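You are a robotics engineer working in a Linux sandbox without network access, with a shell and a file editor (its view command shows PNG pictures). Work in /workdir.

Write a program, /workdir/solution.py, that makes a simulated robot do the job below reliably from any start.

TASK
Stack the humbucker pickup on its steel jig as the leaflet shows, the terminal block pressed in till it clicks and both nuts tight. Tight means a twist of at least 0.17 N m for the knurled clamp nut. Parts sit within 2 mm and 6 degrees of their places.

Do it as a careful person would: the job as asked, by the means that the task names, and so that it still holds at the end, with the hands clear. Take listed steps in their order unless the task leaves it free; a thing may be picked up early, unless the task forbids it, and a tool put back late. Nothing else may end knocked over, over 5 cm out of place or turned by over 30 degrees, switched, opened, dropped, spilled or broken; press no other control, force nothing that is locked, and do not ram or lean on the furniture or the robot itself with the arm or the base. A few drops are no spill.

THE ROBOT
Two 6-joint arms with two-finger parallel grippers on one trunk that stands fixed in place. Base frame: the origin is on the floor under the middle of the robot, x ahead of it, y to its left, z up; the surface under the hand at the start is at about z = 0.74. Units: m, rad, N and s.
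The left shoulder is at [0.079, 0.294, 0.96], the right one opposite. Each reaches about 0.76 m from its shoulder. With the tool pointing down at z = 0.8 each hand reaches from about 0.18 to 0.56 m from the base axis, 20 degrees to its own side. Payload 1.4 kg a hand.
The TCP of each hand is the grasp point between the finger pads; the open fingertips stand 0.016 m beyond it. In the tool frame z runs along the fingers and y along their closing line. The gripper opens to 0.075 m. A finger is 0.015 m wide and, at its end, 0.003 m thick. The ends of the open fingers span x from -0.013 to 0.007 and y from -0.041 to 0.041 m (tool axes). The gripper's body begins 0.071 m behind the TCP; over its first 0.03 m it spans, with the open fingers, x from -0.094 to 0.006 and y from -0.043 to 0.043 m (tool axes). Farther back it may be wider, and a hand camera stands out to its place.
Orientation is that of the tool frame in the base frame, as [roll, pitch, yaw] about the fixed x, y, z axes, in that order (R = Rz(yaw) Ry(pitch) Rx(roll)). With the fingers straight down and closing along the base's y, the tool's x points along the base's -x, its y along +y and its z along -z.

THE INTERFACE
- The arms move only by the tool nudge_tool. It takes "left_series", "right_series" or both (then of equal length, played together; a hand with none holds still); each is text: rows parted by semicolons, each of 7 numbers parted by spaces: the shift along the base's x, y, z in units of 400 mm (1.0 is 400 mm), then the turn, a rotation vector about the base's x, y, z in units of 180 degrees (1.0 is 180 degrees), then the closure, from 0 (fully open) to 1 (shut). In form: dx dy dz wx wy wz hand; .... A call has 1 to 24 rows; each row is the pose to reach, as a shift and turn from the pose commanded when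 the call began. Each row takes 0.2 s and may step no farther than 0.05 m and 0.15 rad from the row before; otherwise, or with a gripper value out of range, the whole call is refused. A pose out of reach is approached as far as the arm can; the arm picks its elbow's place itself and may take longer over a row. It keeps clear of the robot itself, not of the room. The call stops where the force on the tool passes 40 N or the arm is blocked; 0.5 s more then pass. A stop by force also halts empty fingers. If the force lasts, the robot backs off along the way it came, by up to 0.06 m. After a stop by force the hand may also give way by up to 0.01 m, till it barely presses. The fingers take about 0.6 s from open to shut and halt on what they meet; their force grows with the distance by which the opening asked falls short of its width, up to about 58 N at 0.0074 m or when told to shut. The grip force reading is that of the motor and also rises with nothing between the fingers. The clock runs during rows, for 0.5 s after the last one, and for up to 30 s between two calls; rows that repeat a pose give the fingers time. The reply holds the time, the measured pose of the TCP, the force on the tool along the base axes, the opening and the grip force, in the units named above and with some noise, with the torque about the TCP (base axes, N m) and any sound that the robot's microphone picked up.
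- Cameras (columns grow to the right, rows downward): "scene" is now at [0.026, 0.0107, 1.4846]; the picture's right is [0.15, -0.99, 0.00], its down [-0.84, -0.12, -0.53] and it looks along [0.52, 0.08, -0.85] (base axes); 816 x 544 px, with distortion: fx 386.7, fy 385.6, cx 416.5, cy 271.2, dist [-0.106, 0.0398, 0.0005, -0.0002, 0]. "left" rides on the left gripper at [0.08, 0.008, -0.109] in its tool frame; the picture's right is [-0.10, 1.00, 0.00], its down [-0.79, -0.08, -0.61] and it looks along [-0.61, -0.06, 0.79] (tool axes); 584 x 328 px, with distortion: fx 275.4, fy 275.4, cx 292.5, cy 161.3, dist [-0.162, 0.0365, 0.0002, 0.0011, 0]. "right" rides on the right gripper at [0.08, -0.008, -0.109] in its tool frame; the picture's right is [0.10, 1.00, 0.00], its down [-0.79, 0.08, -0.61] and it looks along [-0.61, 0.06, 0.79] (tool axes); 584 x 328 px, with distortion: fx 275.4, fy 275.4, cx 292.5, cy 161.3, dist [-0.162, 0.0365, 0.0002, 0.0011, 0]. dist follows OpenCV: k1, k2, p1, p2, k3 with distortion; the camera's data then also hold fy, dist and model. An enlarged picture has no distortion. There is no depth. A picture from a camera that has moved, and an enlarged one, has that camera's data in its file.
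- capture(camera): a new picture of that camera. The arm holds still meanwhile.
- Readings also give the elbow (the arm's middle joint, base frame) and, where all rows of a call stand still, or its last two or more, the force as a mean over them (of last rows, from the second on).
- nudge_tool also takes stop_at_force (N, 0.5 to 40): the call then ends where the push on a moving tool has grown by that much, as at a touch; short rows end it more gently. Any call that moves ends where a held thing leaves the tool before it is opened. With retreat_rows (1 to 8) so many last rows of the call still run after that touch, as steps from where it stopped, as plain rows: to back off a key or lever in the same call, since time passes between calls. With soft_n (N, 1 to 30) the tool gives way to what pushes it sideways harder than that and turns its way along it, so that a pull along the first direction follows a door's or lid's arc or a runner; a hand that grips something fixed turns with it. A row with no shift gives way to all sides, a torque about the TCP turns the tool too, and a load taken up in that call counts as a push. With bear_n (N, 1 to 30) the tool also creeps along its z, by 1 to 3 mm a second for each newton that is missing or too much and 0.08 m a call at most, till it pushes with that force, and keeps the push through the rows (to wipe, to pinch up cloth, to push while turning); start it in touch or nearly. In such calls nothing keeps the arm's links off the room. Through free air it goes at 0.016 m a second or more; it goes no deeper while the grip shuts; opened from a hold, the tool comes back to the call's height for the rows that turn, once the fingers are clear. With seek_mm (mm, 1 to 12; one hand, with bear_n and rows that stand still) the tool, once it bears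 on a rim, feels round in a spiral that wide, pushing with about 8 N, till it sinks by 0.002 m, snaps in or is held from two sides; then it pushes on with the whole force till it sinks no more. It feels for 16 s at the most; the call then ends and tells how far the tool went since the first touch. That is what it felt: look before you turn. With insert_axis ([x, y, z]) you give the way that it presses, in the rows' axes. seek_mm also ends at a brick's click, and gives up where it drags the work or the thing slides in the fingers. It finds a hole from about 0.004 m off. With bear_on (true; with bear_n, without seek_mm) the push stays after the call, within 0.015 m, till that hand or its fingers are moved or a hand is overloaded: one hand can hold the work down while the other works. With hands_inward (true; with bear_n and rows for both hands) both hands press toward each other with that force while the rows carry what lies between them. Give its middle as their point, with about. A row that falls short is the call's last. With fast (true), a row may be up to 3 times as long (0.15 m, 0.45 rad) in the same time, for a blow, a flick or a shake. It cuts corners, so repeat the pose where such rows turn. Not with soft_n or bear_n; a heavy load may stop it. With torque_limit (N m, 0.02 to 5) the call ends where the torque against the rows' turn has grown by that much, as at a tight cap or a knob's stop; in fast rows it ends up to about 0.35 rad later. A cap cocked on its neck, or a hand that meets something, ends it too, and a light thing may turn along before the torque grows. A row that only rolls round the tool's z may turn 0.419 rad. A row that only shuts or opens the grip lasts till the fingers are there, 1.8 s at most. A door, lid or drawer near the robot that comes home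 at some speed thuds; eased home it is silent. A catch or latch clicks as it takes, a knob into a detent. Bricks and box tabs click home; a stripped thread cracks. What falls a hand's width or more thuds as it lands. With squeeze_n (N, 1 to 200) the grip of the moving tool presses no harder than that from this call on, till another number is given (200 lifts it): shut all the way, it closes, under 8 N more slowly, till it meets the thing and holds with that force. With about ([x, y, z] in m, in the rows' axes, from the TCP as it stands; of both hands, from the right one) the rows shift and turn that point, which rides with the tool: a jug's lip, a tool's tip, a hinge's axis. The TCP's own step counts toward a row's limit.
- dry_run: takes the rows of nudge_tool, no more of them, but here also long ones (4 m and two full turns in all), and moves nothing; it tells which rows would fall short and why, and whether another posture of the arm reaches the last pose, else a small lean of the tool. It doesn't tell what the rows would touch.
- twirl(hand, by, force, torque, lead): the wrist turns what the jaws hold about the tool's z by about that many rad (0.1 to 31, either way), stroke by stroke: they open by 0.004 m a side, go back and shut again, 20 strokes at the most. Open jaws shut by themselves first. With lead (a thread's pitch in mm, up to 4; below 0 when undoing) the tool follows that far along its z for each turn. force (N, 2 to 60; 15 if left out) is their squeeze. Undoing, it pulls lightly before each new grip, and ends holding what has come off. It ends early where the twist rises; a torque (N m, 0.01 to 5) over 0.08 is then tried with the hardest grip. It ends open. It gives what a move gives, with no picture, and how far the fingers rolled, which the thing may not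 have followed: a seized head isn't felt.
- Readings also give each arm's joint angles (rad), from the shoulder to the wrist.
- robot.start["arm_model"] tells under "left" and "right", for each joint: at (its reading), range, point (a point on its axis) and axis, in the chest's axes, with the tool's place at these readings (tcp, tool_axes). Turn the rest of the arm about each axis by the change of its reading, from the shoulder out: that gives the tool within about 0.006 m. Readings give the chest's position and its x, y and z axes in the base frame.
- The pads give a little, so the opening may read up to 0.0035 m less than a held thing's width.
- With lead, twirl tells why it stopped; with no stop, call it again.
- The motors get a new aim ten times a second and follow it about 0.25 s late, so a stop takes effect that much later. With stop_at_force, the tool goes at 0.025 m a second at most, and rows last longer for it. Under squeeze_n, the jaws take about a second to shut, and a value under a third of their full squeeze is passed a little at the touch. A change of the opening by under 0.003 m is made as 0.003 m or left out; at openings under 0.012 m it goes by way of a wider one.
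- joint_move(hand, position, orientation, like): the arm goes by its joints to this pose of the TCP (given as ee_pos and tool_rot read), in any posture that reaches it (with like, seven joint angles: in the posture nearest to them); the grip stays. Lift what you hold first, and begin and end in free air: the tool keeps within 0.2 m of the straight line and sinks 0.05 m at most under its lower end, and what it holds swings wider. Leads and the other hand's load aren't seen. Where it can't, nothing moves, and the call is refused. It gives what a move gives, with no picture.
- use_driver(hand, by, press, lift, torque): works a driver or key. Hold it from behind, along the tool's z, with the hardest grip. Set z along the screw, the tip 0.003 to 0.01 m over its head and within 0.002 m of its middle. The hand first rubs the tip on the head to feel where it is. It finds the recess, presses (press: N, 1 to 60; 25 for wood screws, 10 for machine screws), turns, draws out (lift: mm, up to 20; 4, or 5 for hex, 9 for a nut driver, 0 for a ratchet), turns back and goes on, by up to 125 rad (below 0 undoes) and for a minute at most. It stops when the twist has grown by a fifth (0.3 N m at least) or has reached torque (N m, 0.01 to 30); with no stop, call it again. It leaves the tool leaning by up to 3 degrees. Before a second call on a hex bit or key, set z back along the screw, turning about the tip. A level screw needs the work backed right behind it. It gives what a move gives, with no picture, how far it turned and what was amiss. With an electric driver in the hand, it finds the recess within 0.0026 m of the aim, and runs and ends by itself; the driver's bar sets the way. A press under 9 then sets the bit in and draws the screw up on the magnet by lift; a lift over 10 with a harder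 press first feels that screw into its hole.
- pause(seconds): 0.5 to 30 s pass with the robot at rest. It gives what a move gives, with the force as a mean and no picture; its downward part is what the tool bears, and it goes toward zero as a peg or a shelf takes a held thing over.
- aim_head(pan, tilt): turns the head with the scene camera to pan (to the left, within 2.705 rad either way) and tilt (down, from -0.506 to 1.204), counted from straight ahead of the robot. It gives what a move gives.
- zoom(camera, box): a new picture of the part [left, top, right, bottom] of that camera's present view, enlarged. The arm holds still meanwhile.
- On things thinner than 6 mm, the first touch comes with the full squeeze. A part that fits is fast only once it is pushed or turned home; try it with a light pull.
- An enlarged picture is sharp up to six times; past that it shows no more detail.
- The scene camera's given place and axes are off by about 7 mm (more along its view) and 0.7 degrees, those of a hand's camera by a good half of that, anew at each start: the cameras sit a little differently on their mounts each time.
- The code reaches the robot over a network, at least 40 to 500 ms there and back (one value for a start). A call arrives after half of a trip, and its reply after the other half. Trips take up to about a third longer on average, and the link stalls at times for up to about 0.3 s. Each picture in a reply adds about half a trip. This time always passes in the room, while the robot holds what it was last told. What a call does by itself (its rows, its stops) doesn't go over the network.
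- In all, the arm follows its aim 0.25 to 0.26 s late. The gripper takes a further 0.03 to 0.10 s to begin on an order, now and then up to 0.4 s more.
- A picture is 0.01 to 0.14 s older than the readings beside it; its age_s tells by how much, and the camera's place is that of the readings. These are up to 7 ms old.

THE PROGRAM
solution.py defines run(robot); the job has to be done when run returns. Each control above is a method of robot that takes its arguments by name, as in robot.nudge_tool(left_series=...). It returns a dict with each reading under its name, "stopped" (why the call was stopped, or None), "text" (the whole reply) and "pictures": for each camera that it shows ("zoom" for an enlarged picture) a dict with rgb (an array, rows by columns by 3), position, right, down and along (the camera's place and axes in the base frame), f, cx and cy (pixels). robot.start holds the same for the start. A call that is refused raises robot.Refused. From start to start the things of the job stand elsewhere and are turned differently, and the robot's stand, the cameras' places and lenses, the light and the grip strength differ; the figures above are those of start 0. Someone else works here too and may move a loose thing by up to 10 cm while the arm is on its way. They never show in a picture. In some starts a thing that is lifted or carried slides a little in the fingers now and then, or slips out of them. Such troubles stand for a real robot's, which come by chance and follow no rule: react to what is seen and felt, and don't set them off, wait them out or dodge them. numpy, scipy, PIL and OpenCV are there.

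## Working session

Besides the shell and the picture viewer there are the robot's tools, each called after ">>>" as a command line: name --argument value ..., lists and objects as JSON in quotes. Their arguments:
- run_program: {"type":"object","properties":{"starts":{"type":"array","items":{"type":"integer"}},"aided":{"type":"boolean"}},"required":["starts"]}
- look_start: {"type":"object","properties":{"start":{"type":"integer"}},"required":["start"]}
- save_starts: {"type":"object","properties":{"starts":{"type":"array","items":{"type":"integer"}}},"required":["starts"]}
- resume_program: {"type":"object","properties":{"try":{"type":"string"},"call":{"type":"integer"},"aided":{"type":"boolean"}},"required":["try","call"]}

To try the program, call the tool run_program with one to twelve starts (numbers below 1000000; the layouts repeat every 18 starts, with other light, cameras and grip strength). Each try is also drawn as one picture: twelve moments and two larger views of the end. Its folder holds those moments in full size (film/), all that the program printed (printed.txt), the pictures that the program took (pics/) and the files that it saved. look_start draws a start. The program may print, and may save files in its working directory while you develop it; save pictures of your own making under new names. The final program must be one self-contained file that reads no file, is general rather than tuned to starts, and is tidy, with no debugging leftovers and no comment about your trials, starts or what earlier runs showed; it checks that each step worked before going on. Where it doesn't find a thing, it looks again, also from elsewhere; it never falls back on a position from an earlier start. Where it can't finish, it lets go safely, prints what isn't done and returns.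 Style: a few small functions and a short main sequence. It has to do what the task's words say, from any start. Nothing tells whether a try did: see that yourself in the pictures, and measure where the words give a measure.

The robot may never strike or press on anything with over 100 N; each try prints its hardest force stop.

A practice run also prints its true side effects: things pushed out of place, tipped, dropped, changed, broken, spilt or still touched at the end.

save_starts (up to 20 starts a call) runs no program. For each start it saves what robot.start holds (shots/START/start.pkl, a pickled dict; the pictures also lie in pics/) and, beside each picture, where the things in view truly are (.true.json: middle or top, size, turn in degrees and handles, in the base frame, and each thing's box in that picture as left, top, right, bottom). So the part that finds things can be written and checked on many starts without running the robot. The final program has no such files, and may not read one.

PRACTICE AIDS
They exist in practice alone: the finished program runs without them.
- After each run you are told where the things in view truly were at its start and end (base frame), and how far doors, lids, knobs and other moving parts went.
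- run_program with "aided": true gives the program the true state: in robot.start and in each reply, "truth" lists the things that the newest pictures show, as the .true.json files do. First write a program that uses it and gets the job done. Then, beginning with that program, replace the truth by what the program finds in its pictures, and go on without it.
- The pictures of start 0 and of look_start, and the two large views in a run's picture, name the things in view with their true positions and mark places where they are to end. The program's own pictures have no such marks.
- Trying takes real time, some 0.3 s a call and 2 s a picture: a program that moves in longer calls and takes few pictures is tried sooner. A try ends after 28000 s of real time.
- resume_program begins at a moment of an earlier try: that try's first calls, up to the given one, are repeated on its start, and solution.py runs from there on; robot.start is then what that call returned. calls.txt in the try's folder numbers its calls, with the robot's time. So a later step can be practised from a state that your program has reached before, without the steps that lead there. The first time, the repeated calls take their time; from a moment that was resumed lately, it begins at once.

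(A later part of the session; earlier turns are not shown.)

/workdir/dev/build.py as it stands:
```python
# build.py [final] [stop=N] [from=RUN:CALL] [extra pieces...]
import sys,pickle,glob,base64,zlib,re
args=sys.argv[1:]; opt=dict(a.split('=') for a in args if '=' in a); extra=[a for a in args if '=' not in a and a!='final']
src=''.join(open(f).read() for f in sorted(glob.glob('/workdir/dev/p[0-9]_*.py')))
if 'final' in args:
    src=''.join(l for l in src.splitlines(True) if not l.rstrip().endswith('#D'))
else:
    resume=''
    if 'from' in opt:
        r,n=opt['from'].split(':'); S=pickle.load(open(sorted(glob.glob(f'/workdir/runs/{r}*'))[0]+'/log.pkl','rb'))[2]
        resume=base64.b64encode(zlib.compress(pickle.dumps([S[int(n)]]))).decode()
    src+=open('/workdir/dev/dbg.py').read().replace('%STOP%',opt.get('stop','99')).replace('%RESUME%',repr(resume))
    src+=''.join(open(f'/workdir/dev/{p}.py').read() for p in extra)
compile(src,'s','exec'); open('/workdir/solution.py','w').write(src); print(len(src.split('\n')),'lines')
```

View /tmp/a.png

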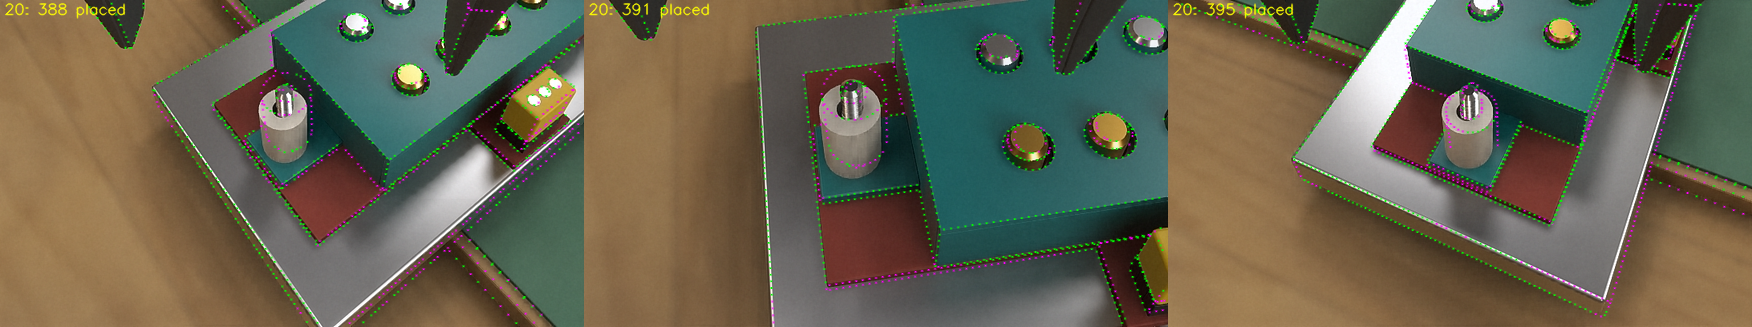

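```bash
cd /workdir/runs; grep -E "^[0-9]+ [0-9]+ [a-z]+ |TROUBLE|!|survey" 024_start21/said.txt | cut -c1-170; awk '$1>=362' 024_start21/said.txt | grep -E " pick | closed|hold|rest" | cut -c1-170
```

```text
13 survey pl0.71 co0.93 cob0.78 coc0.54 bl0.69 nu0.92 nu0.90 sl0.76 sl0.72 pob0.73 pob0.71 pob0.71 pos0.64 pob0.61 pos0.59 pos0.40 pos0.31
29 1 plate  at [434.1 271.1 766.2] left cost 3 tilt 10 skew 0 rest False
53 2 block  at [642.7 76.2 756.0] left cost 44 tilt 45 skew 20 rest [355.8 109.5 745.0]
61 TROUBLE block: it is not in the grip as it should be
73 survey co0.93 cob0.79 coc0.56 bl0.71 nu0.92 nu0.89 sl0.72 sl0.71 pob0.74 pob0.71 pos0.65 pob0.63 pob0.62 pos0.58 pos0.37 pos0.31
73 2 block  at [643.0 76.2 756.0] left cost 46 tilt 50 skew 20 rest [352.4 101.8 745.0]
92 2 block  at [351.7 107.8 745.0] left cost 21 tilt -35 skew 0 rest False
115   ! ['heard: snap'] snap
122 3 coil cream at [630.6 304.3 759.0] left cost 18 tilt 35 skew 20 rest [352.4 106.3 740.0]
136 3 coil cream at [350.6 106.8 748.0] left cost 3 tilt 10 skew 0 rest False
164 4 coil black at [537.3 271.6 759.0] left cost 4 tilt 15 skew 0 rest False
184 5 pole brass at [509.0 -171.0 762.5] right cost 5 tilt 25 skew 0 rest False
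212 6 pole brass at [388.5 -95.1 744.7] right cost 19 tilt 50 skew 0 rest [311.8 -58.5 740.0]
230 6 pole brass at [311.8 -57.5 751.5] left cost 4 tilt -0 skew 0 rest False
259 7 pole brass at [389.1 -132.1 744.7] right cost 19 tilt 50 skew 0 rest [311.8 -58.5 740.0]
277 7 pole brass at [312.0 -56.5 751.5] left cost 4 tilt 0 skew 0 rest False
301 8 pole brass at [388.5 -207.9 744.7] right cost 23 tilt 50 skew 0 rest [311.8 -58.5 740.0]
321 8 pole brass at [313.1 -58.1 751.5] right cost 4 tilt 20 skew 0 rest False
343 9 pole steel at [395.2 -32.5 751.5] left cost 4 tilt 15 skew 0 rest False
368 10 pole steel at [470.2 -75.7 762.5] left cost 5 tilt 25 skew 0 rest False
387 11 pole steel at [473.2 -144.7 768.5] right cost 5 tilt 25 skew 0 rest False
392 TROUBLE pole: it is not where it was
403 survey co0.93 nu0.91 nu0.89 sl0.78 sl0.73 pos0.61 pos0.23
403 11 pole steel at [386.3 -365.1 751.5] right cost 5 tilt 25 skew 0 rest False
408 TROUBLE pole: it is not where it was
419 survey co0.94 nu0.91 nu0.90 sl0.74 sl0.74 pos0.63 pos0.26
419 11 pole steel at [446.3 -366.8 751.5] right cost 5 tilt -5 skew 0 rest False
422 TROUBLE pole: the hand's camera doesn't show what it should
433 survey co0.93 nu0.91 nu0.89 sl0.78 sl0.73 pos0.64 pos0.30
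433 11 pole steel at [386.5 -365.9 751.5] right cost 5 tilt -5 skew 0 rest False
436 TROUBLE pole: it is not where it was
447 survey co0.93 nu0.91 nu0.89 sl0.76 sl0.74 pos0.64 pos0.28
447 11 pole steel at [446.0 -366.3 751.5] right cost 5 tilt 25 skew 0 rest False
450 TROUBLE pole: it is not where it was
461 survey co0.93 nu0.90 nu0.89 sl0.75 sl0.73 pos0.63
461 11 pole steel at [575.7 -262.1 762.5] right cost 6 tilt 25 skew 0 rest False
494 survey co0.93 nu0.90 nu0.89 sl0.75 sl0.73 pos0.24
494 12 pole steel at [477.6 -147.9 762.2] right cost 17 tilt -32 skew 0 rest [352.2 51.4 740.0]
511   ! stopped in row 3 (right hand): the held thing left the tool; the commanded pose is now the measured one 
511 TROUBLE pole: stopped in row 3 (right hand): the held thing left the tool; the commanded pose is now the measured one
368 10 pole steel at [470.2 -75.7 762.5] left cost 5 tilt 25 skew 0 rest False
370  pick 0.87 0.83 tint 0.38  part [0.0 -0.0 -0.0][-0.0 -0.0 -0.0] err [6.2 5.0 -2.3][-1.1 0.3 -0.7] miss [-0.5 2.6 20.1][0.4 0.1 -0.1]
372  pick 0.00 0.95 tint 0.38  part [-0.0 0.0 0.0][0.0 -0.0 0.0] err [6.3 5.2 -2.4][-1.1 0.3 -0.7] miss [-0.7 0.6 -2.0][0.0 0.1 0.1]
374  pick 0.00 0.94 tint 0.37  part [-0.0 0.0 0.0][-0.0 -0.0 0.0] err [6.1 5.2 -2.6][-1.1 0.3 -0.7] miss [0.2 -0.3 -0.8][-0.0 -0.1 0.0]
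375  closed 8.0 of 9.4 force 53.9 moved [0.3 -0.4 0.5][-0.0 -0.1 0.0]
378   hold 0.83 [-0.3 0.0 -0.6][0.1 0.1 -0.0] tries (0.0, 0, 1)
380   close 0.45 hold 1.00 [0.3 -0.0 0.2][0.0 -0.1 -0.0] err [5.6 4.4 1.0][-1.5 -0.2 -0.8]
387 11 pole steel at [473.2 -144.7 768.5] right cost 5 tilt 25 skew 0 rest False
392  pick 0.77 0.31 tint 0.91  part [-0.1 -1.4 -0.0][0.0 -0.0 0.0] err [6.0 0.5 1.1][-0.4 -0.7 2.7] miss [-1.0 0.9 24.2][0.1 -0.3 0.1]
403 11 pole steel at [386.3 -365.1 751.5] right cost 5 tilt 25 skew 0 rest False
406  pick 1.00 0.43 tint 1.00  part [0.4 -0.5 0.0][-0.0 -0.0 -0.0] err [5.1 2.7 -13.8][-2.0 6.7 0.7] miss [-18.7 8.7 10.3][-1.4 6.4 21.6]
408  pick 0.00 0.30 tint 0.11  part [0.0 0.0 0.0][0.0 0.0 -0.0] err [0.4 4.1 -14.9][-2.0 6.7 0.7] miss [-5.3 1.6 -0.7][-0.1 0.1 0.1]
419 11 pole steel at [446.3 -366.8 751.5] right cost 5 tilt -5 skew 0 rest False
433 11 pole steel at [386.5 -365.9 751.5] right cost 5 tilt -5 skew 0 rest False
436  pick 0.65 0.27 tint 0.00  part [-0.2 1.5 0.0][-0.0 -0.0 -0.0] err [8.5 5.7 1.3][1.0 -0.9 2.5] miss [0.2 3.7 25.9][0.6 -0.9 0.2]
447 11 pole steel at [446.0 -366.3 751.5] right cost 5 tilt 25 skew 0 rest False
450  pick 0.81 0.52 tint 0.00  part [0.3 -0.0 0.0][0.0 -0.0 -0.0] err [6.0 3.5 1.2][-0.2 -0.7 2.7] miss [-4.7 1.9 24.7][0.4 -0.6 0.3]
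461 11 pole steel at [575.7 -262.1 762.5] right cost 6 tilt 25 skew 0 rest False
464  pick 0.77 0.63 tint 0.38  part [0.2 0.2 0.0][0.0 -0.0 -0.0] err [6.5 0.3 1.5][0.3 -1.3 2.5] miss [-2.5 -0.5 21.6][0.3 -0.4 -8.5]
466  pick 0.00 0.80 tint 0.20  part [-0.0 -0.1 0.0][-0.0 0.0 0.0] err [6.6 0.5 1.7][0.3 -1.3 2.5] miss [0.3 0.0 1.3][0.2 -0.1 -0.1]
467  closed 8.0 of 9.4 force 53.7 moved [0.2 0.3 1.2][0.2 -0.1 -0.1]
471   hold 0.90 [-0.2 -0.0 -0.1][0.4 -0.5 0.0] tries (0.0, 0, 1)
473   close 0.58 hold 0.98 [-0.1 0.1 -0.0][0.1 -0.0 -0.0] err [6.8 -1.8 -0.4][-0.5 -0.7 2.8]
476   close 0.54 hold 0.75 [-0.1 -0.0 0.1][-0.3 0.4 -0.0] err [7.6 -2.5 -0.3][-0.5 -0.7 2.8]
494 12 pole steel at [477.6 -147.9 762.2] right cost 17 tilt -32 skew 0 rest [352.2 51.4 740.0]
500  pick 0.79 0.65 tint 1.00  part [-0.1 0.0 -0.0][0.1 0.0 0.3] err [8.3 3.5 -1.9][0.3 1.6 1.7] miss [4.2 -4.0 18.3][0.0 0.3 -7.2]
504  pick 0.00 0.43 tint 1.00  part [-0.3 -0.0 -0.1][0.2 0.1 0.7] err [10.0 2.6 -1.6][0.3 1.6 1.7] miss [1.1 0.4 0.7][-0.3 0.2 -0.9]
505  closed 7.3 of 9.4 force 54.4 moved [1.5 -0.0 1.2][-0.3 0.2 -0.9]
509   hold 0.79 [-0.1 -0.0 -1.2][0.5 0.0 -0.0] tries (0.0, 0, 1)
```

```bash
cd /workdir/dev; export OMP_NUM_THREADS=1 OPENBLAS_NUM_THREADS=1; cat t_k.py; cat t_find.py
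```

```text
from lib import *
import sys
def trace(r):
    LOG=pickle.load(open(rundir(r)+'/log.pkl','rb'))[0]; aim={}; out=[]
    for n,(name,k,rep) in enumerate(LOG,1):
        if name=='aim_head':
            for s in('left','right'):
                aim[s]=pose(1000*np.array(rep[s+'_ee_pos'])); aim[s][:3,:3]=Rotation.from_euler('xyz',rep[s+'_tool_rot']).as_matrix()
        if name!='nudge_tool': continue
        s='left' if 'left_series' in k else 'right'; last=np.array(k[s+'_series'].split(';')[-1].split(),float)
        T=pose(1000*np.array(rep[s+'_ee_pos'])); T[:3,:3]=Rotation.from_euler('xyz',rep[s+'_tool_rot']).as_matrix()
        aim[s]=T if rep['stopped'] else shifted(aim[s],last[:6]*np.repeat([400,np.pi],3))
        base=np.array([60,300 if s=='left' else -300,960.]); qa,q=joints(base,aim[s])[0],joints(base,T)[0]
        W=np.r_[np.array(rep[s+'_contact_force'])/1000,rep[s+'_moment']]
        out.append((n,qa-q,-rates(base,q)@W,rep[s+'_contact_force'],rep[s+'_moment']))
    return out
if __name__=='__main__':
  np.set_printoptions(precision=3)
  for r,a,b in(('020_start5',97,105),('020_start9',243,249),('020_start0',160,168)):
    for n,dq,tau,F,M in trace(r):
        if a<=n<=b: print(n,dq,tau,F,M)
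from lib import *
import sys,time
COUNTS={'jig':1,'plate':1,'cover':1,'coil':2,'block':1,'nut':2,'sleeve':2,'pole':8}
NAMES={'jig':'potting jig','plate':'pickup base plate','cover':'pickup cover','coil':'pickup coil','nut':'knurled clamp nut','sleeve':'clamp sleeve','pole':'pole piece'}
def go(s):
    t0=time.time(); d,ps=survey(s); T=truth(s)
    pl=[t for t in T if t['name']=='pickup base plate'][0]['centre']; mid=np.array([pl[0]*1000+80,pl[1]*1000-220,751])
    vs=[View(p,camera_pose(p)) for p in ps]; cam=type('C',(),{'zoom':lambda s,T,P:vs.pop(0)})(); v=Overview(cam,vs[0].T,mid); W=find_board(v); L=find_leaflet(v,W[0]); W+=L
    for b in W: v.explain(b,[])
    out=f'{s} '
    for k,n in COUNTS.items():
        t=time.time(); F=find(v,W,k,n); W+=F
        off=W[0].T[:3,3]-[pl[0]*1000+94,pl[1]*1000-220,751]; G=pose([pl[0]*1000+94,pl[1]*1000-220,751],-np.pi/2*Z)@inv(W[0].T)
        out+=f'|{k[:2]} '+' '.join(f'{b.score*100:.0f}'+(f'{b.colour[0]}{b.val*100:.0f}' if b.kind=='coil' else b.colour[:1]) for b in F)+(f' ({F[-1].second*100:.0f})' if F else '')+(' MISSING' if len(F)<n else '')+(f' {time.time()-t:.0f}s' if 't' in sys.argv else '')
    bad=[]; crops=[]
    for t in T:
        k=[k for k,n in NAMES.items() if n==t['name']]
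        if k:
            e=min([apply(G,b.middle)-1000*np.array(t['centre']) for b in W if b.kind==k[0]]+[np.ones(3)*99],key=norm)
            if norm(e)>3: crops.append(v.project(apply(inv(G),1000*np.array(t['centre']))).astype(int)); bad.append(f"{k[0]}{[int(1000*c) for c in t['centre']]}t{t['tilt']}{f1(e)}")
    print(out,f'{time.time()-t0:.0f}s',*bad,sep='  ',flush=True)
    pickle.dump([(b.kind,b.T,b.shape.solids if b.kind=='leaflet' else b.colour) for b in W],open(f'/tmp/w{s}.pkl','wb'))
    im=cv2.resize(v.rgb,None,fx=2,fy=2,interpolation=cv2.INTER_CUBIC)
    for b in W[4:]: draw(v,[b],near(W,b),2,im)
    Image.fromarray(im).save(f'/tmp/f{s}.png'); pickle.dump((v.rgb,v.f,v.centre,v.T),open(f'/tmp/v{s}.pkl','wb'))
    return [cv2.putText(np.ascontiguousarray(im[max(0,2*y-140):2*y+140,max(0,2*x-140):2*x+140]),str(s),(2,14),0,.5,(255,255,0)) for x,y in crops]
if __name__=='__main__':
    from multiprocessing import Pool
    cv2.setNumThreads(1)
    with Pool(2) as p: ims=sum(p.map(go,[int(a) for a in sys.argv[1:] if a.isdigit()] or range(18),1),[])
    if ims: sheet(ims[:21],min(7,len(ims)),'/tmp/a.png')
```

```bash
cd /workdir/dev; wc -l p*.py dbg.py build.py; cat p1_geom.py p2_parts.py
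```

```text
  153 p1_geom.py
   56 p2_parts.py
  151 p3_vision.py
  251 p4_arm.py
  171 p5_plan.py
  264 p6_find.py
  339 p7_hand.py
   75 p8_nut.py
  203 p9_job.py
   45 dbg.py
   14 build.py
 1722 total
"""Stacks the humbucker pickup on its jig. Lengths are in mm, angles in rad, poses are 4 x 4 matrices."""
from collections import Counter

import cv2
import numpy as np
from scipy.spatial import ConvexHull
from scipy.spatial.transform import Rotation

DEG = np.pi / 180
X, Y, Z = np.eye(3)


class Trouble(Exception):
    """A step went wrong."""


class Missing(Trouble):
    """A part is not where it was thought to be."""


# ---------------------------------------------------------------- geometry

def pose(at=(0, 0, 0), turn=(0, 0, 0)):
    """The pose at a point, turned by a rotation vector."""
    T = np.eye(4)
    T[:3, :3] = cv2.Rodrigues(np.array(turn, float))[0]
    T[:3, 3] = at
    return T


def frame(at, x, y, z):
    T = np.eye(4)
    T[:3] = np.column_stack([x, y, z, at])
    return T


def inv(T):
    return np.linalg.inv(T)


def apply(T, points):
    return np.asarray(points, float) @ T[:3, :3].T + T[:3, 3]


def turn_of(T):
    return Rotation.from_matrix(T[:3, :3]).as_rotvec()


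def about(point, turn):
    return pose(point, turn) @ pose(-np.asarray(point, float))


def norm(v):
    return np.linalg.norm(v, axis=-1)


def unit(v):
    return v / np.maximum(norm(v), 1e-9)[..., None]


def ring(r, z, x=0, y=0, n=32):
    a = np.arange(n) * 2 * np.pi / n
    return np.column_stack([x + r * np.cos(a), y + r * np.sin(a), np.full(n, z)])


def around(point, reach):
    return point + reach * np.array([[i, j, 0] for i in (-1, 1) for j in (-1, 1)])


def rod(r, z0, z1, x=0, y=0, n=32):
    return np.vstack([ring(r, z0, x, y, n), ring(r, z1, x, y, n)])


def slab(length, width, z0, z1, x=0, y=0, corner=0):
    return np.vstack([rod(corner, z0, z1, x + i * (length / 2 - corner), y + j * (width / 2 - corner), 16 if corner else 1)
                      for i in (-1, 1) for j in (-1, 1)])


def hole(r, z, x=0, y=0, facing=1):
    """A rim on a face that looks up (or down), as its corners and the face's normal."""
    return ring(r, z, x, y, 24), facing * Z


class Shape:
    """Convex solids and rims, with points along all their edges."""

    def __init__(self, solids, rims=(), step=1.5):
        self.solids, self.rims, self.planes, edges = solids, rims, [], []
        for corners in solids:
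            hull = ConvexHull(corners)
            self.planes.append(np.unique(hull.equations.round(5), axis=0))
            normals = hull.equations[:, :3]
            for i, others in enumerate(hull.neighbors):
                for k, j in enumerate(others):
                    if i < j and normals[i] @ normals[j] < 0.9999:
                        edges.append((*corners[np.delete(hull.simplices[i], k)], normals[i], normals[j]))
        for corners, normal in rims:
            edges += [(a, b, normal, normal) for a, b in zip(corners, np.roll(corners, 1, 0))]
        rows = []
        for a, b, n1, n2 in edges:
            n = max(1, round(norm(b - a) / step))
            rows += [(a + (b - a) * (i + 0.5) / n, unit(b - a), n1, n2, [norm(b - a) / n] * 3) for i in range(n)]
        self.points, self.tangents, self.n1, self.n2, lengths = np.array(rows).transpose(1, 0, 2)
        self.lengths = lengths[:, 0]
        bend = (self.n1 * self.n2).sum(1)
        self.smooth = (bend > 0.85) & (bend < 0.9999)
        self.corners = np.vstack(solids)
        self.middle = (self.corners.min(0) + self.corners.max(0)) / 2
        self.radius = norm(self.corners - self.middle).max()

    def facing(self, eye):
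        """Which edge points face an eye: creases, rims and the outline of round sides."""
        a, b = (((eye - self.points) * n).sum(1) > 0 for n in (self.n1, self.n2))
        return (a | b) & ~(self.smooth & a & b)

    def hides(self, points, eye, margin=-0.2):
        """Which points lie behind the solids, these being grown by the margin."""
        rays = eye - points
        t = np.clip(((self.middle - points) * rays).sum(1) / (rays * rays).sum(1), 0, 1)
        near = np.flatnonzero(norm(points + t[:, None] * rays - self.middle) < self.radius + 3)
        hidden = np.zeros(len(points), bool)
        for planes in self.planes if len(near) else ():
            height = points[near] @ planes[:, :3].T + planes[:, 3] - margin
            rate = rays[near] @ planes[:, :3].T + 1e-9
            enter = np.where(rate < 0, -height / rate, 0).max(1).clip(0)
            leave = np.where(rate > 0, -height / rate, 1).min(1)
            hidden[near] |= leave > enter
        return hidden

    def distance(self, points):
        """How far points lie outside the solids, at least."""
        return np.min([(points @ p[:, :3].T + p[:, 3]).max(-1) for p in self.planes], axis=0)


class Body:
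    def __init__(self, kind, T, shape=None, colour=""):
        self.kind, self.T, self.shape, self.colour = kind, T, shape or SHAPES[kind], colour

    @property
    def corners(self):
        return apply(self.T, self.shape.corners)

    @property
    def middle(self):
        return apply(self.T, self.shape.middle)

    @property
    def top(self):
        return np.r_[self.middle[:2], self.corners[:, 2].max()]

    def at(self, T):
        return Body(self.kind, T, self.shape, self.colour)


# ---------------------------------------------------------------- the things of the job

TWO, FOUR = (-1, 1), (-1.5, -0.5, 0.5, 1.5)
FLAT, TIPPED, SIDE, END = (0, 0, 0), (42, 0, 0), (90, 0, 0), (0, 90, 0)     # how a thing may lie, as turns in degrees
TABLE, MAT = 740.0, 751.0
POST, PIN, ROW, PITCH, SOCKET = 66, 42, 13, 19, -40.4    # where the posts, pins, coils, poles and the socket are


def chamfered(r, z0, z1, x=0, y=0, edge=1.0, n=32):
    return np.vstack([ring(r - edge, z0, x, y, n), rod(r, z0 + edge, z1 - edge, x, y, n), ring(r - edge, z1, x, y, n)])


def through(r, z0, z1, x=0, y=0):
    return [hole(r, z1, x, y), hole(r, z0, x, y, -1)]


def finger(side):
    levels = [[(x, side * y, z) for x in (far, near) for y in (0, thick)]
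              for z, far, near, thick in ((16, -5, 5.5, 2.2), (15, -5.5, 6, 2.9), (-10, -28, 6, 7.15), (-66, -78, 6, 28))]
    return Shape([np.vstack(levels[:3]), np.vstack(levels[2:])], step=1)


SHAPES = {
    "board": Shape([slab(637.4, 248.8, -11, -1), slab(631.4, 242.8, -1, 0)], step=3),
    "mat": Shape([slab(631.4, 242.8, -0.1, 0)], step=3),
    "tray": Shape([slab(162, 81, 0, 6)], [hole(5.5, 6, i * 42, j * 22.5) for i in FOUR for j in TWO]),
    "holder": Shape([slab(30, 30, 0, 8)], [hole(7, 8)]),
    "riser": Shape([slab(8, 50, 0, 9, i * 35) for i in TWO]),
    "jig": Shape([slab(179.2, 99.6, 0, 13.6)] + [np.vstack([rod(2.5, 13, 48, i * POST, n=16), ring(1.4, 50, i * POST, n=16)]) for i in TWO]),
    "plate": Shape([slab(154, 58, 0, 2.8), slab(28, 19, 0, 2.8, 0, -38.5), slab(18, 10, 2.8, 9.2, 0, SOCKET)]
                   + [np.vstack([rod(1.75, 2, 14.4, i * PIN, j * ROW, 16), ring(0.8, 16, i * PIN, j * ROW, 16)]) for i in TWO for j in TWO],
                   [hole(3.25, 2.8, i * POST) for i in TWO] + [(slab(12.4, 3.8, 9.2, 9.2, 0, SOCKET)[[0, 2, 6, 4]], Z)]),
    "block": Shape([slab(17.7, 9.9, 0, 13.8)] + [slab(1.1, 2.3, -4.8, 0, i * 5) for i in (-1, 0, 1)],
                   [hole(1.8, 13.8, i * 5) for i in (-1, 0, 1)], step=1),
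    "coil": Shape([slab(96, 24, z, z + 1.5, corner=5.5) for z in (0, 14.5)] + [slab(93, 21, 1.5, 14.5, corner=4.5)],
                  sum([through(5.1, 0, 16, i * PITCH) for i in FOUR] + [through(2.35, 0, 16, i * PIN) for i in TWO], [])),
    "pole": Shape([chamfered(4.7, 0, 23, edge=1.2)], step=1),
    "cover": Shape([slab(104, 58, 0, 19.6), slab(152, 20, 0, 2.8)],
                   [hole(5.8, 19.6, i * PITCH, j * ROW) for i in FOUR for j in TWO] + [hole(3.35, 2.8, i * POST) for i in TWO]),
    "sleeve": Shape([rod(7, 0, 20)], through(2.9, 0, 20), step=1),
    "nut": Shape([rod(12.4, 2.3, 11.7), rod(5, 0, 2.3)], through(2.75, 0, 11.7)),
}
FINGERS = {side: finger(side) for side in TWO}


def fingers(T, opening):
    return [Body("finger", T @ pose([0, side * opening / 2, 0]), FINGERS[side]) for side in TWO]


# The leaflet's steps: kind, colour, the step whose part guides this one (0: the jig), and the place in that part's axes.
STEPS = [("jig", "", 0, (0, 0, 0)), ("plate", "", 0, (0, 0, 14)), ("block", "", 1, (0, SOCKET, 9.2)),
         ("coil", "cream", 1, (0, -ROW, 3)), ("coil", "black", 1, (0, ROW, 3)),
         *[("pole", metal, coil, (i * PITCH, 0, 0)) for metal, coil in (("brass", 3), ("steel", 4)) for i in FOUR],
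         ("cover", "", 0, (0, 0, 17)),
         *[(kind, "", 0, (i * POST, 0, z)) for kind, z in (("sleeve", 20), ("nut", 45)) for i in TWO]]
```

```bash
cd /workdir/dev; cat p3_vision.py p4_arm.py
```

```text
# ---------------------------------------------------------------- fitting shapes to pictures

class View:
    """An enlarged picture, its camera's pose and its colour gradients."""

    def __init__(self, picture, T, white=215):
        self.T, self.rgb, self.f, self.white = T, picture["rgb"], picture["f"], white
        self.centre = np.array([picture["cx"], picture["cy"]])
        self.size = np.array(self.rgb.shape[1::-1])
        self.tone = cv2.GaussianBlur(np.log(self.rgb.astype(np.float32) + 25), (0, 0), 1.0)
        self.gx = cv2.Sobel(self.tone, -1, 1, 0, scale=1 / 8)
        self.gy = cv2.Sobel(self.tone, -1, 0, 1, scale=1 / 8)
        self.grain = max(0.002, float(np.percentile(norm(self.gx[::4, ::4]), 35)))

    @property
    def eye(self):
        return self.T[:3, 3]

    @property
    def projection(self):
        return np.array([[self.f, 0, self.centre[0]], [0, self.f, self.centre[1]], [0, 0, 1]]) @ self.T[:3, :3].T

    def project(self, points):
        c = (points - self.eye) @ self.T[:3, :3]
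        return c[..., :2] / np.maximum(c[..., 2:], 1) * self.f + self.centre

    def ray(self, pixels):
        flat = (np.asarray(pixels) - self.centre) / self.f
        return np.concatenate([flat, np.ones_like(flat[..., :1])], -1) @ self.T[:3, :3].T

    def on_level(self, pixels, z):
        ray = self.ray(pixels)
        return self.eye + ray * ((z - self.eye[2]) / ray[..., 2:])

    def shows(self, pixels, border=3):
        return ((pixels > border) & (pixels < self.size - 1 - border)).all(-1)

    def sample(self, image, pixels):
        flat = pixels.astype(np.float32).reshape(len(pixels), -1, 2)
        return cv2.remap(image, flat, None, cv2.INTER_LINEAR).reshape(*pixels.shape[:-1], -1)

    def contrast(self, pixels, normals):
        """How strongly an edge with these normals shows at these pixels."""
        gx, gy = self.sample(self.gx, pixels), self.sample(self.gy, pixels)
        nx, ny = normals[..., :1], normals[..., 1:]
        return (norm(gx * nx + gy * ny) - 0.8 * norm(gx * ny - gy * nx)).clip(0)

    def belief(self, contrast, faint=0.008):
        return contrast ** 2 / (contrast ** 2 + (3 * self.grain) ** 2 + faint ** 2)


def camera_pose(picture):
    T = frame(1000 * np.array(picture["position"]), picture["right"], picture["down"], picture["along"])
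    return pose(T[:3, 3], turn_of(T))


def outline(view, bodies, others=(), most=700):
    """The bodies' edge points that the view should show, with their pixels and normals in the picture."""
    points, tangents, lengths = [], [], []
    for body in bodies:
        seen = body.shape.facing(apply(inv(body.T), view.eye))
        points.append(apply(body.T, body.shape.points[seen]))
        tangents.append(body.shape.tangents[seen] @ body.T[:3, :3].T)
        lengths.append(body.shape.lengths[seen])
    points, tangents, lengths = np.vstack(points), np.vstack(tangents), np.concatenate(lengths)
    pixels = view.project(points)
    along = view.project(points + tangents) - pixels
    spans = np.cumsum(norm(along) * lengths * view.shows(pixels))
    keep = np.flatnonzero(np.diff(spans // max(2.5, spans[-1] / most), prepend=0))
    keep = keep[in_sight(view, points[keep], [*bodies, *others], bodies)]
    return points[keep], pixels[keep], unit(along[keep])[:, ::-1] * [1, -1]


def in_sight(view, points, bodies, exact=()):
    """The indices of the points that none of the bodies hides."""
    keep = np.arange(len(points))
    for body in bodies:
        to_body = inv(body.T)
        margin = 0.4 if body.kind == "finger" and body not in exact else -0.2
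        keep = keep[~body.shape.hides(apply(to_body, points[keep]), apply(to_body, view.eye), margin)]
    return keep


def support(view, pixels, normals, faint=0.008):
    """For each edge point, how well the picture bears it out, from 0 to 1."""
    if not len(pixels):
        return np.zeros(0)
    line = pixels[:, None] + np.arange(-3, 4)[:, None] * normals[:, None]
    contrast = view.contrast(line, normals[:, None])
    top = contrast[:, 2:5].max(1)
    return view.belief(top, faint) * (top >= 0.9 * contrast.max(1))


def best_shift(view, pixels, normals, reach):
    """The shift in the picture, within the reach, that lays the edge points best on edges."""
    few = slice(None, None, max(1, len(pixels) // 160))
    shift = np.zeros(2)
    for span, step in ((reach, max(2, reach / 14)), (max(2, reach / 14), max(1, reach / 42))):
        side = np.arange(-span, span + 0.01, step)
        shifts = shift + np.stack(np.meshgrid(side, side), -1).reshape(-1, 2)
        score = view.belief(view.contrast(pixels[few, None] + shifts, normals[few, None])).mean(0)
        shift = shifts[np.argmax(score * (1 - 0.12 * (norm(shifts) / reach) ** 2))]
    return shift


def edge_offsets(view, pixels, normals, reach):
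    """Along each normal, the edges that the picture has: their offsets and how much each is to be believed."""
    steps = np.arange(-reach - 1, reach + 2.0)
    c = view.contrast(pixels[:, None] + steps[:, None] * normals[:, None], normals[:, None])
    a, b, c = c[:, :-2], c[:, 1:-1], c[:, 2:]
    offsets = steps[1:-1] + np.clip(0.5 * (a - c) / (a - 2 * b + c - 1e-9), -0.5, 0.5)
    return offsets, ((b > a) & (b >= c)) * view.belief(b) * (b / (b.max(1, keepdims=True) + 1e-9)) ** 0.5


def fit(views, bodies, others, pivot, spread, search=0, reaches=(9, 5, 3)):
    """Moves the bodies as one till their edges meet those in the views.

    The spread tells how far they may be off along and about the pivot's axes, the search how many mm sideways
    they are first looked for. Returns the motion and the share of the edges that were found."""
    spin = np.r_[0, 0, 0, bodies[0].T[:3, 2] @ pivot[:3, :3]] * (len(bodies) == 1 and bodies[0].kind in ("pole", "sleeve", "nut"))
    prior, change, share = np.diag(np.array(spread, float) ** -2) + 1e6 * np.outer(spin, spin), np.zeros(6), 0.0
    for turn, reach in enumerate(reaches):
        moved = pivot @ pose(change[:3], change[3:])
        now = [b.at(moved @ inv(pivot) @ b.T) for b in bodies]
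        rows = []
        for view in views:
            points, pixels, normals = outline(view, now, others)
            if len(points) < 8:
                continue
            nudges = [moved @ pose(d[:3], d[3:]) @ inv(moved) for d in np.eye(6) * 1e-3]
            slopes = np.stack([((view.project(apply(n, points)) - pixels) * normals).sum(1) for n in nudges], 1) * 1e3
            shift = np.zeros(2)
            if search and turn == 0:
                shift = best_shift(view, pixels, normals, search * view.f / np.median(norm(points - view.eye)))
            offsets, beliefs = edge_offsets(view, pixels + shift, normals, reach)
            rows.append((slopes, offsets + (normals @ shift)[:, None], beliefs, normals @ shift))
        if not rows:
            return np.eye(4), 0.0
        slopes, offsets, beliefs, guess = (np.concatenate(part) for part in zip(*rows))
        index = np.arange(len(slopes))
        for width in np.geomspace(0.7 * reach, 0.3 * reach, 4):
            weights = beliefs * np.exp(-0.5 * ((offsets - guess[:, None]) / width) ** 2)
            pick = weights.argmax(1)
            weighted = slopes.T * weights[index, pick] / (width ** 2 * max(1, len(slopes) / 150))
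            step = np.linalg.solve(weighted @ slopes + prior, weighted @ offsets[index, pick] - prior @ change)
            guess = slopes @ step
        change += step
        share = float(((beliefs > 0.3) & (np.abs(offsets - guess[:, None]) < 1.5)).any(1).mean())
    return pivot @ pose(change[:3], change[3:]) @ inv(pivot), share


# ---------------------------------------------------------------- the arms

UPPER, FORE, WRIST, TOOL, ELBOW_SET = 264.0, 252.3, 74.1, np.array([44.5, 0, 166.0]), 0.24
LOW = np.array([-2.0, -1.53, ELBOW_SET + np.arccos(0.99), -1.535, -1.535, -2.06])
HIGH = np.array([2.0, 2.05, 2.72, 1.535, 1.535, 2.06])
INWARD = 1.12                        # swung farther inward, the elbow meets the trunk
STIFFNESS = np.array([80, 80, 80, 10, 10, 10])      # of the joints, in N m for each rad
OPEN, SAFE = 75.0, 820.0


def joints(base, T):
    """Joint angles for tool poses (any leading axes), and how far they stay from their limits."""
    R = T[..., :3, :3]
    wrist = T[..., :3, 3] - R @ TOOL - base
    swing = np.arctan2(wrist[..., 1], wrist[..., 0])
    c, s = np.cos(swing)[..., None], np.sin(swing)[..., None]
    out, across = c * R[..., 0, :] + s * R[..., 1, :], c * R[..., 1, :] - s * R[..., 0, :]
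    pitch = np.arctan2(out[..., 2], R[..., 2, 2]) % (2 * np.pi)
    r, z = norm(wrist[..., :2]) - 20 - WRIST * np.sin(pitch), wrist[..., 2] - WRIST * np.cos(pitch)
    stretch = (r * r + z * z - UPPER ** 2 - FORE ** 2) / (2 * UPPER * FORE)
    bend = np.arccos(stretch.clip(-1, 0.99))
    shoulder = np.arctan2(r, z) - np.arctan2(FORE * np.sin(bend), UPPER + FORE * np.cos(bend))
    q = np.stack([swing, shoulder, bend + ELBOW_SET, pitch - shoulder - bend - ELBOW_SET,
                  -np.arcsin(across[..., 2].clip(-1, 1)), np.arctan2(across[..., 0], across[..., 1])], -1)
    margin = np.minimum(np.minimum(q - LOW, HIGH - q).min(-1), INWARD + np.sign(base[1]) * swing)
    return q, np.minimum(margin, 0.43 * (0.99 - stretch))


def tool_pose(base, q):
    T = pose(base, q[0] * Z) @ pose(20 * X, q[1] * Y) @ pose(UPPER * Z, (q[2] - ELBOW_SET) * Y)
    return T @ pose(FORE * Z, (q[3] + ELBOW_SET) * Y) @ pose(WRIST * Z, q[4] * X) @ pose(turn=q[5] * Z) @ pose(TOOL)


def rates(base, q):
    """How the tool's pose changes with each joint, a row for each."""
    return np.array([offset(tool_pose(base, q), tool_pose(base, q + d)) for d in np.eye(6) * 1e-3]) * 1e3


def offset(a, b):
    """The shift and the turn, in the base's axes, that lead from one pose to another."""
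    return np.r_[b[:3, 3] - a[:3, 3], turn_of(b @ inv(a))]


def shifted(T, by):
    by = np.r_[by, np.zeros(6 - len(by))]
    return pose(by[:3]) @ about(T[:3, 3], by[3:]) @ T


class Camera:
    def __init__(self, robot, name):
        self.robot, self.name, self.white, picture = robot, name, 215, robot.start["pictures"][name]
        self.size = np.array(picture["rgb"].shape[1::-1])
        self.lens = np.array([[picture["f"], 0, picture["cx"]], [0, picture.get("fy", picture["f"]), picture["cy"]], [0, 0, 1]])
        self.dist = np.array(picture.get("dist", np.zeros(5)), float)

    def zoom(self, T, points):
        """A picture, as much enlarged as still shows these points, of the camera at pose T."""
        seen = apply(inv(T), points)
        seen[:, 2] = np.maximum(seen[:, 2], norm(seen[:, :2]) / 1.6)
        pixels = cv2.projectPoints(seen, np.zeros(3), np.zeros(3), self.lens, self.dist)[0][:, 0].clip(0, self.size)
        half = self.size / 2 * np.clip((np.ptp(pixels, axis=0) / self.size).max(), 1 / 6, 1)
        middle = np.clip((pixels.min(0) + pixels.max(0)) / 2, half, self.size - half)
        box = np.r_[middle - half, middle + half].round().astype(int).tolist()
        return View(self.robot.zoom(camera=self.name, box=box)["pictures"]["zoom"], T, self.white)


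def eased(length):
    """Shares of a way that is so many full rows long, slow at both ends."""
    n = int(np.ceil(1.6 * length)) + 1
    return (1 - np.cos(np.pi * np.arange(1, n + 1) / n)) / 2


def rows_for(step, mm=45):
    return max(norm(step[:3]) / mm, norm(step[3:]) / 0.135)


def glide(a, b, mm=45):
    step = offset(a, b)
    return [shifted(a, step * share) for share in eased(rows_for(step, mm))]


class Arm:
    """An arm with its hand and camera. Its poses are true ones: the readings, set right by what the camera has seen."""

    def __init__(self, robot, side):
        self.robot, self.side, self.camera = robot, side, Camera(robot, side)
        points = 1000 * (np.array(robot.start["arm_model"][side]["point"]) + robot.start["chest position"])
        self.base = np.r_[points[0, :2], points[1, 2]]
        self.heard = ""
        self.note(robot.start)
        self.mount = inv(self.read) @ camera_pose(robot.start["pictures"][side])
        self.aim, self.asked = self.read, OPEN
        self.error, self.sag = np.zeros(6), np.zeros(6)     # from the reading to the truth, from the aim to the reading
        self.errors, self.failures, self.held, self.width, self.parked = [], [], None, 0, False

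    def note(self, reply):
        self.reply = reply
        self.heard += str(reply.get("heard", ""))
        self.read = pose(1000 * np.array(reply[self.side + "_ee_pos"]))
        self.read[:3, :3] = Rotation.from_euler("xyz", reply[self.side + "_tool_rot"]).as_matrix()
        self.opening = 1000 * reply[self.side + "_gripper_width"]

    @property
    def tool(self):
        return shifted(self.read, self.error)

    def margin(self, T):
        """How far the joints, as the motors count them, stay from their limits at these true poses."""
        error = self.errors[-1][-1] if self.errors else self.error
        read = pose(turn=-error[3:]) @ T
        read[..., :3, 3] = T[..., :3, 3] - error[:3]
        return joints(self.base, read)[1]

    def aim_for(self, T):
        return shifted(T, -self.error - self.sag)

    def reachable(self, T):
        """The pose itself, or the nearest one that the joints allow."""
        q, margin = joints(self.base, T)
        return T if margin > -1e-4 else tool_pose(self.base, q.clip(LOW, HIGH))

    def play(self, aims, **options):
        """Sends the hand through these aims; tells whether it got to the end or was stopped by a torque limit."""
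        aims = [self.reachable(aim) for aim in aims]
        steps = [(a, offset(a, b)) for a, b in zip([self.aim, *aims], aims)]
        aims = [shifted(a, step * share) for a, step in steps for share in np.linspace(0, 1, 2 + int(rows_for(step) / 1.05))[1:]]
        for first in range(0, len(aims), 24):
            rows = [[*offset(self.aim, aim) / np.repeat([400, np.pi], 3), 1 - self.asked / OPEN] for aim in aims[first:first + 24]]
            series = ";".join(" ".join(f"{value:.6f}" for value in row) for row in rows)
            self.note(self.robot.nudge_tool(**{self.side + "_series": series}, **options))
            if self.reply["stopped"] or "out of reach" in self.reply["text"]:
                self.aim = self.read
                if "torque_limit" in options and "torque" in str(self.reply["stopped"]):
                    return False
                raise Trouble(self.reply["stopped"] or "the arm doesn't reach there")
            self.aim = aims[first:first + 24][-1]
        return True

    def shaken(self, aim, rows=10, size=0.012):
        """Aims that shake the joints out of their friction, less and less, round this aim."""
        q = joints(self.base, aim)[0]
        back = inv(tool_pose(self.base, q)) @ aim
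        return [tool_pose(self.base, q + (-1) ** i * a * np.array([0.5, 1.7, -1.3, 1.1, -0.9, 1])) @ back
                for i, a in enumerate(np.r_[np.linspace(size, size / 4, rows - 1), 0])]

    def go(self, T, before=(), mm=30):
        """Goes straight to a pose, after the aims before, and comes to rest there free of friction."""
        aim = self.aim_for(T)
        self.play([*before, *glide(before[-1] if before else self.aim, aim, mm), *self.shaken(aim)])
        short = offset(self.aim, self.read) - self.sag
        if norm(short[:3]) > 30:
            raise Trouble("something is in the hand's way")
        self.sag += 0.5 * short / max(1, norm(short[:3]) / 8)

    def pressing(self, T, force):
        """The aim that bends the soft joints so that the tool, held up at pose T, presses straight down with this force."""
        aim = self.aim_for(T)
        q = joints(self.base, aim)[0]
        bent = (q - force * rates(self.base, q)[:, 2] / 1000 / STIFFNESS).clip(LOW, HIGH)
        return tool_pose(self.base, bent) @ inv(tool_pose(self.base, q)) @ aim

    def grip(self, opening, **options):
        self.asked = float(np.clip(opening, 0, OPEN))
        self.play([self.aim], **options)

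    def own(self):
        """The fingers and what they hold, as bodies."""
        return fingers(self.tool, self.opening) + ([self.held.at(self.tool @ self.held.T)] if self.held else [])

    def above(self, T):
        """The pose over T at which the hand and its load pass over everything."""
        points = np.vstack([Ground.hand[:, :3]] + ([apply(self.held.T, self.held.shape.corners)] if self.held else []))
        for _ in range(3):
            T = self.reachable(pose(max(0, SAFE - apply(T, points)[:, 2].min()) * Z) @ T)
        return T

    def causes(self, T):
        """The joint angles at a pose, and how offsets of the joints and of the table would show there."""
        q = joints(self.base, T)[0]
        return q, np.hstack([0.03 * rates(self.base, q).T, np.diag([8, 8, 8, 0.01, 0.01, 0.01])])

    def likely_error(self, T):
        """The error to be expected at a pose, from those seen so far, the near and late ones counting most."""
        q, here = self.causes(T)
        rows, seen = [np.eye(12)], [np.zeros(12)]
        for age, (at, there, error) in enumerate(self.errors[::-1]):
            noise = np.repeat([0.7, 0.005], 3) * (1 + norm(q - at) / 0.2 + age / 10)
            rows.append(there / noise[:, None])
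            seen.append(error / noise)
        return here @ np.linalg.lstsq(np.vstack(rows), np.concatenate(seen), rcond=None)[0]

    def travel(self, T):
        """Goes up, across by the joints, and down to a pose."""
        up = self.aim_for(self.above(self.tool))
        self.error = self.likely_error(T)
        a, b = joints(self.base, np.array([up, self.aim_for(self.above(T))]))[0]
        way = [tool_pose(self.base, a + (b - a) * share) for share in np.linspace(0, 1, 11)]
        length = 10 * max(rows_for(offset(p, q), 42) for p, q in zip(way, way[1:]))
        across = [self.above(tool_pose(self.base, a + (b - a) * share)) for share in eased(length)]
        self.go(T, glide(self.aim, up, 30) + across)
        self.parked = False

    def park(self):
        if not self.parked:
            side = np.sign(self.base[1])
            self.travel(pose([170, 500 * side, 1000], side * Z) @ pose(turn=np.pi * Y))
            self.parked = True

    def calibrate(self):
        """Finds the camera's true place on the hand from how it sees the fingers."""
        looks = []
        for opening in (OPEN, 35):
            self.grip(opening)
            view = self.camera.zoom(self.mount, [[6, side * (opening / 2 + 12), z] for side in TWO for z in (26, -20)])
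            looks.append((view, fingers(np.eye(4), self.opening)))

        def fitted(motion):
            shares = 0
            for (view, bodies), spread in zip([looks[0], *looks], (3, 3, 0.15)):
                step, share = fit([view], [b.at(motion @ b.T) for b in bodies], [], np.eye(4), [spread] * 3 + [0.002] * 3, 0, (9, 5, 3))
                motion, shares = step @ motion, shares + share
            return shares, motion

        starts = [pose(self.mount[:3, :3] @ [right, down, 0]) for right in (-6, -3, 0, 3, 6) for down in (-7.5, -5, -2.5, 0, 2.5, 5, 7.5)]
        self.mount = inv(max(map(fitted, starts), key=lambda found: found[0])[1]) @ self.mount

    def view(self, points):
        return self.camera.zoom(self.tool @ self.mount, points)

    def correct(self, view, motion):
        """Takes in that the scene showed itself moved in this view."""
        self.error = offset(self.read, inv(motion) @ self.tool)
        view.T = self.tool @ self.mount

    def look(self, points, scene):
        """A picture round these points, with the hand's true pose found from the known bodies in it."""
        view, tool, own = self.view(points), self.tool, self.own()
        motion, view.share = fit([view], scene, own, tool, [3] * 3 + [0.015] * 3, 5)
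        starts = [(about(tool[:3, 3], roll * DEG * view.T[:3, 2]), 22) for roll in (0, -2, 2, -4, 4, -6, 6)]
        starts += [(pose(view.T[:3, :3] @ shift), 5) for shift in ring(11, 0, n=8)]
        for start, reach in starts if view.share < 0.7 or not self.errors else starts[:1]:
            for search in (reach, 3):
                step, share = fit([view], [b.at(start @ b.T) for b in scene], own, tool, [6] * 3 + [0.05] * 3, search, (9, 6, 4, 3))
                start = step @ start
            if share > view.share + 0.03:
                motion, view.share = start, share
        if view.share > 0.45:
            self.correct(view, motion)
            self.errors.append((*self.causes(self.tool), self.error))
        return view
```

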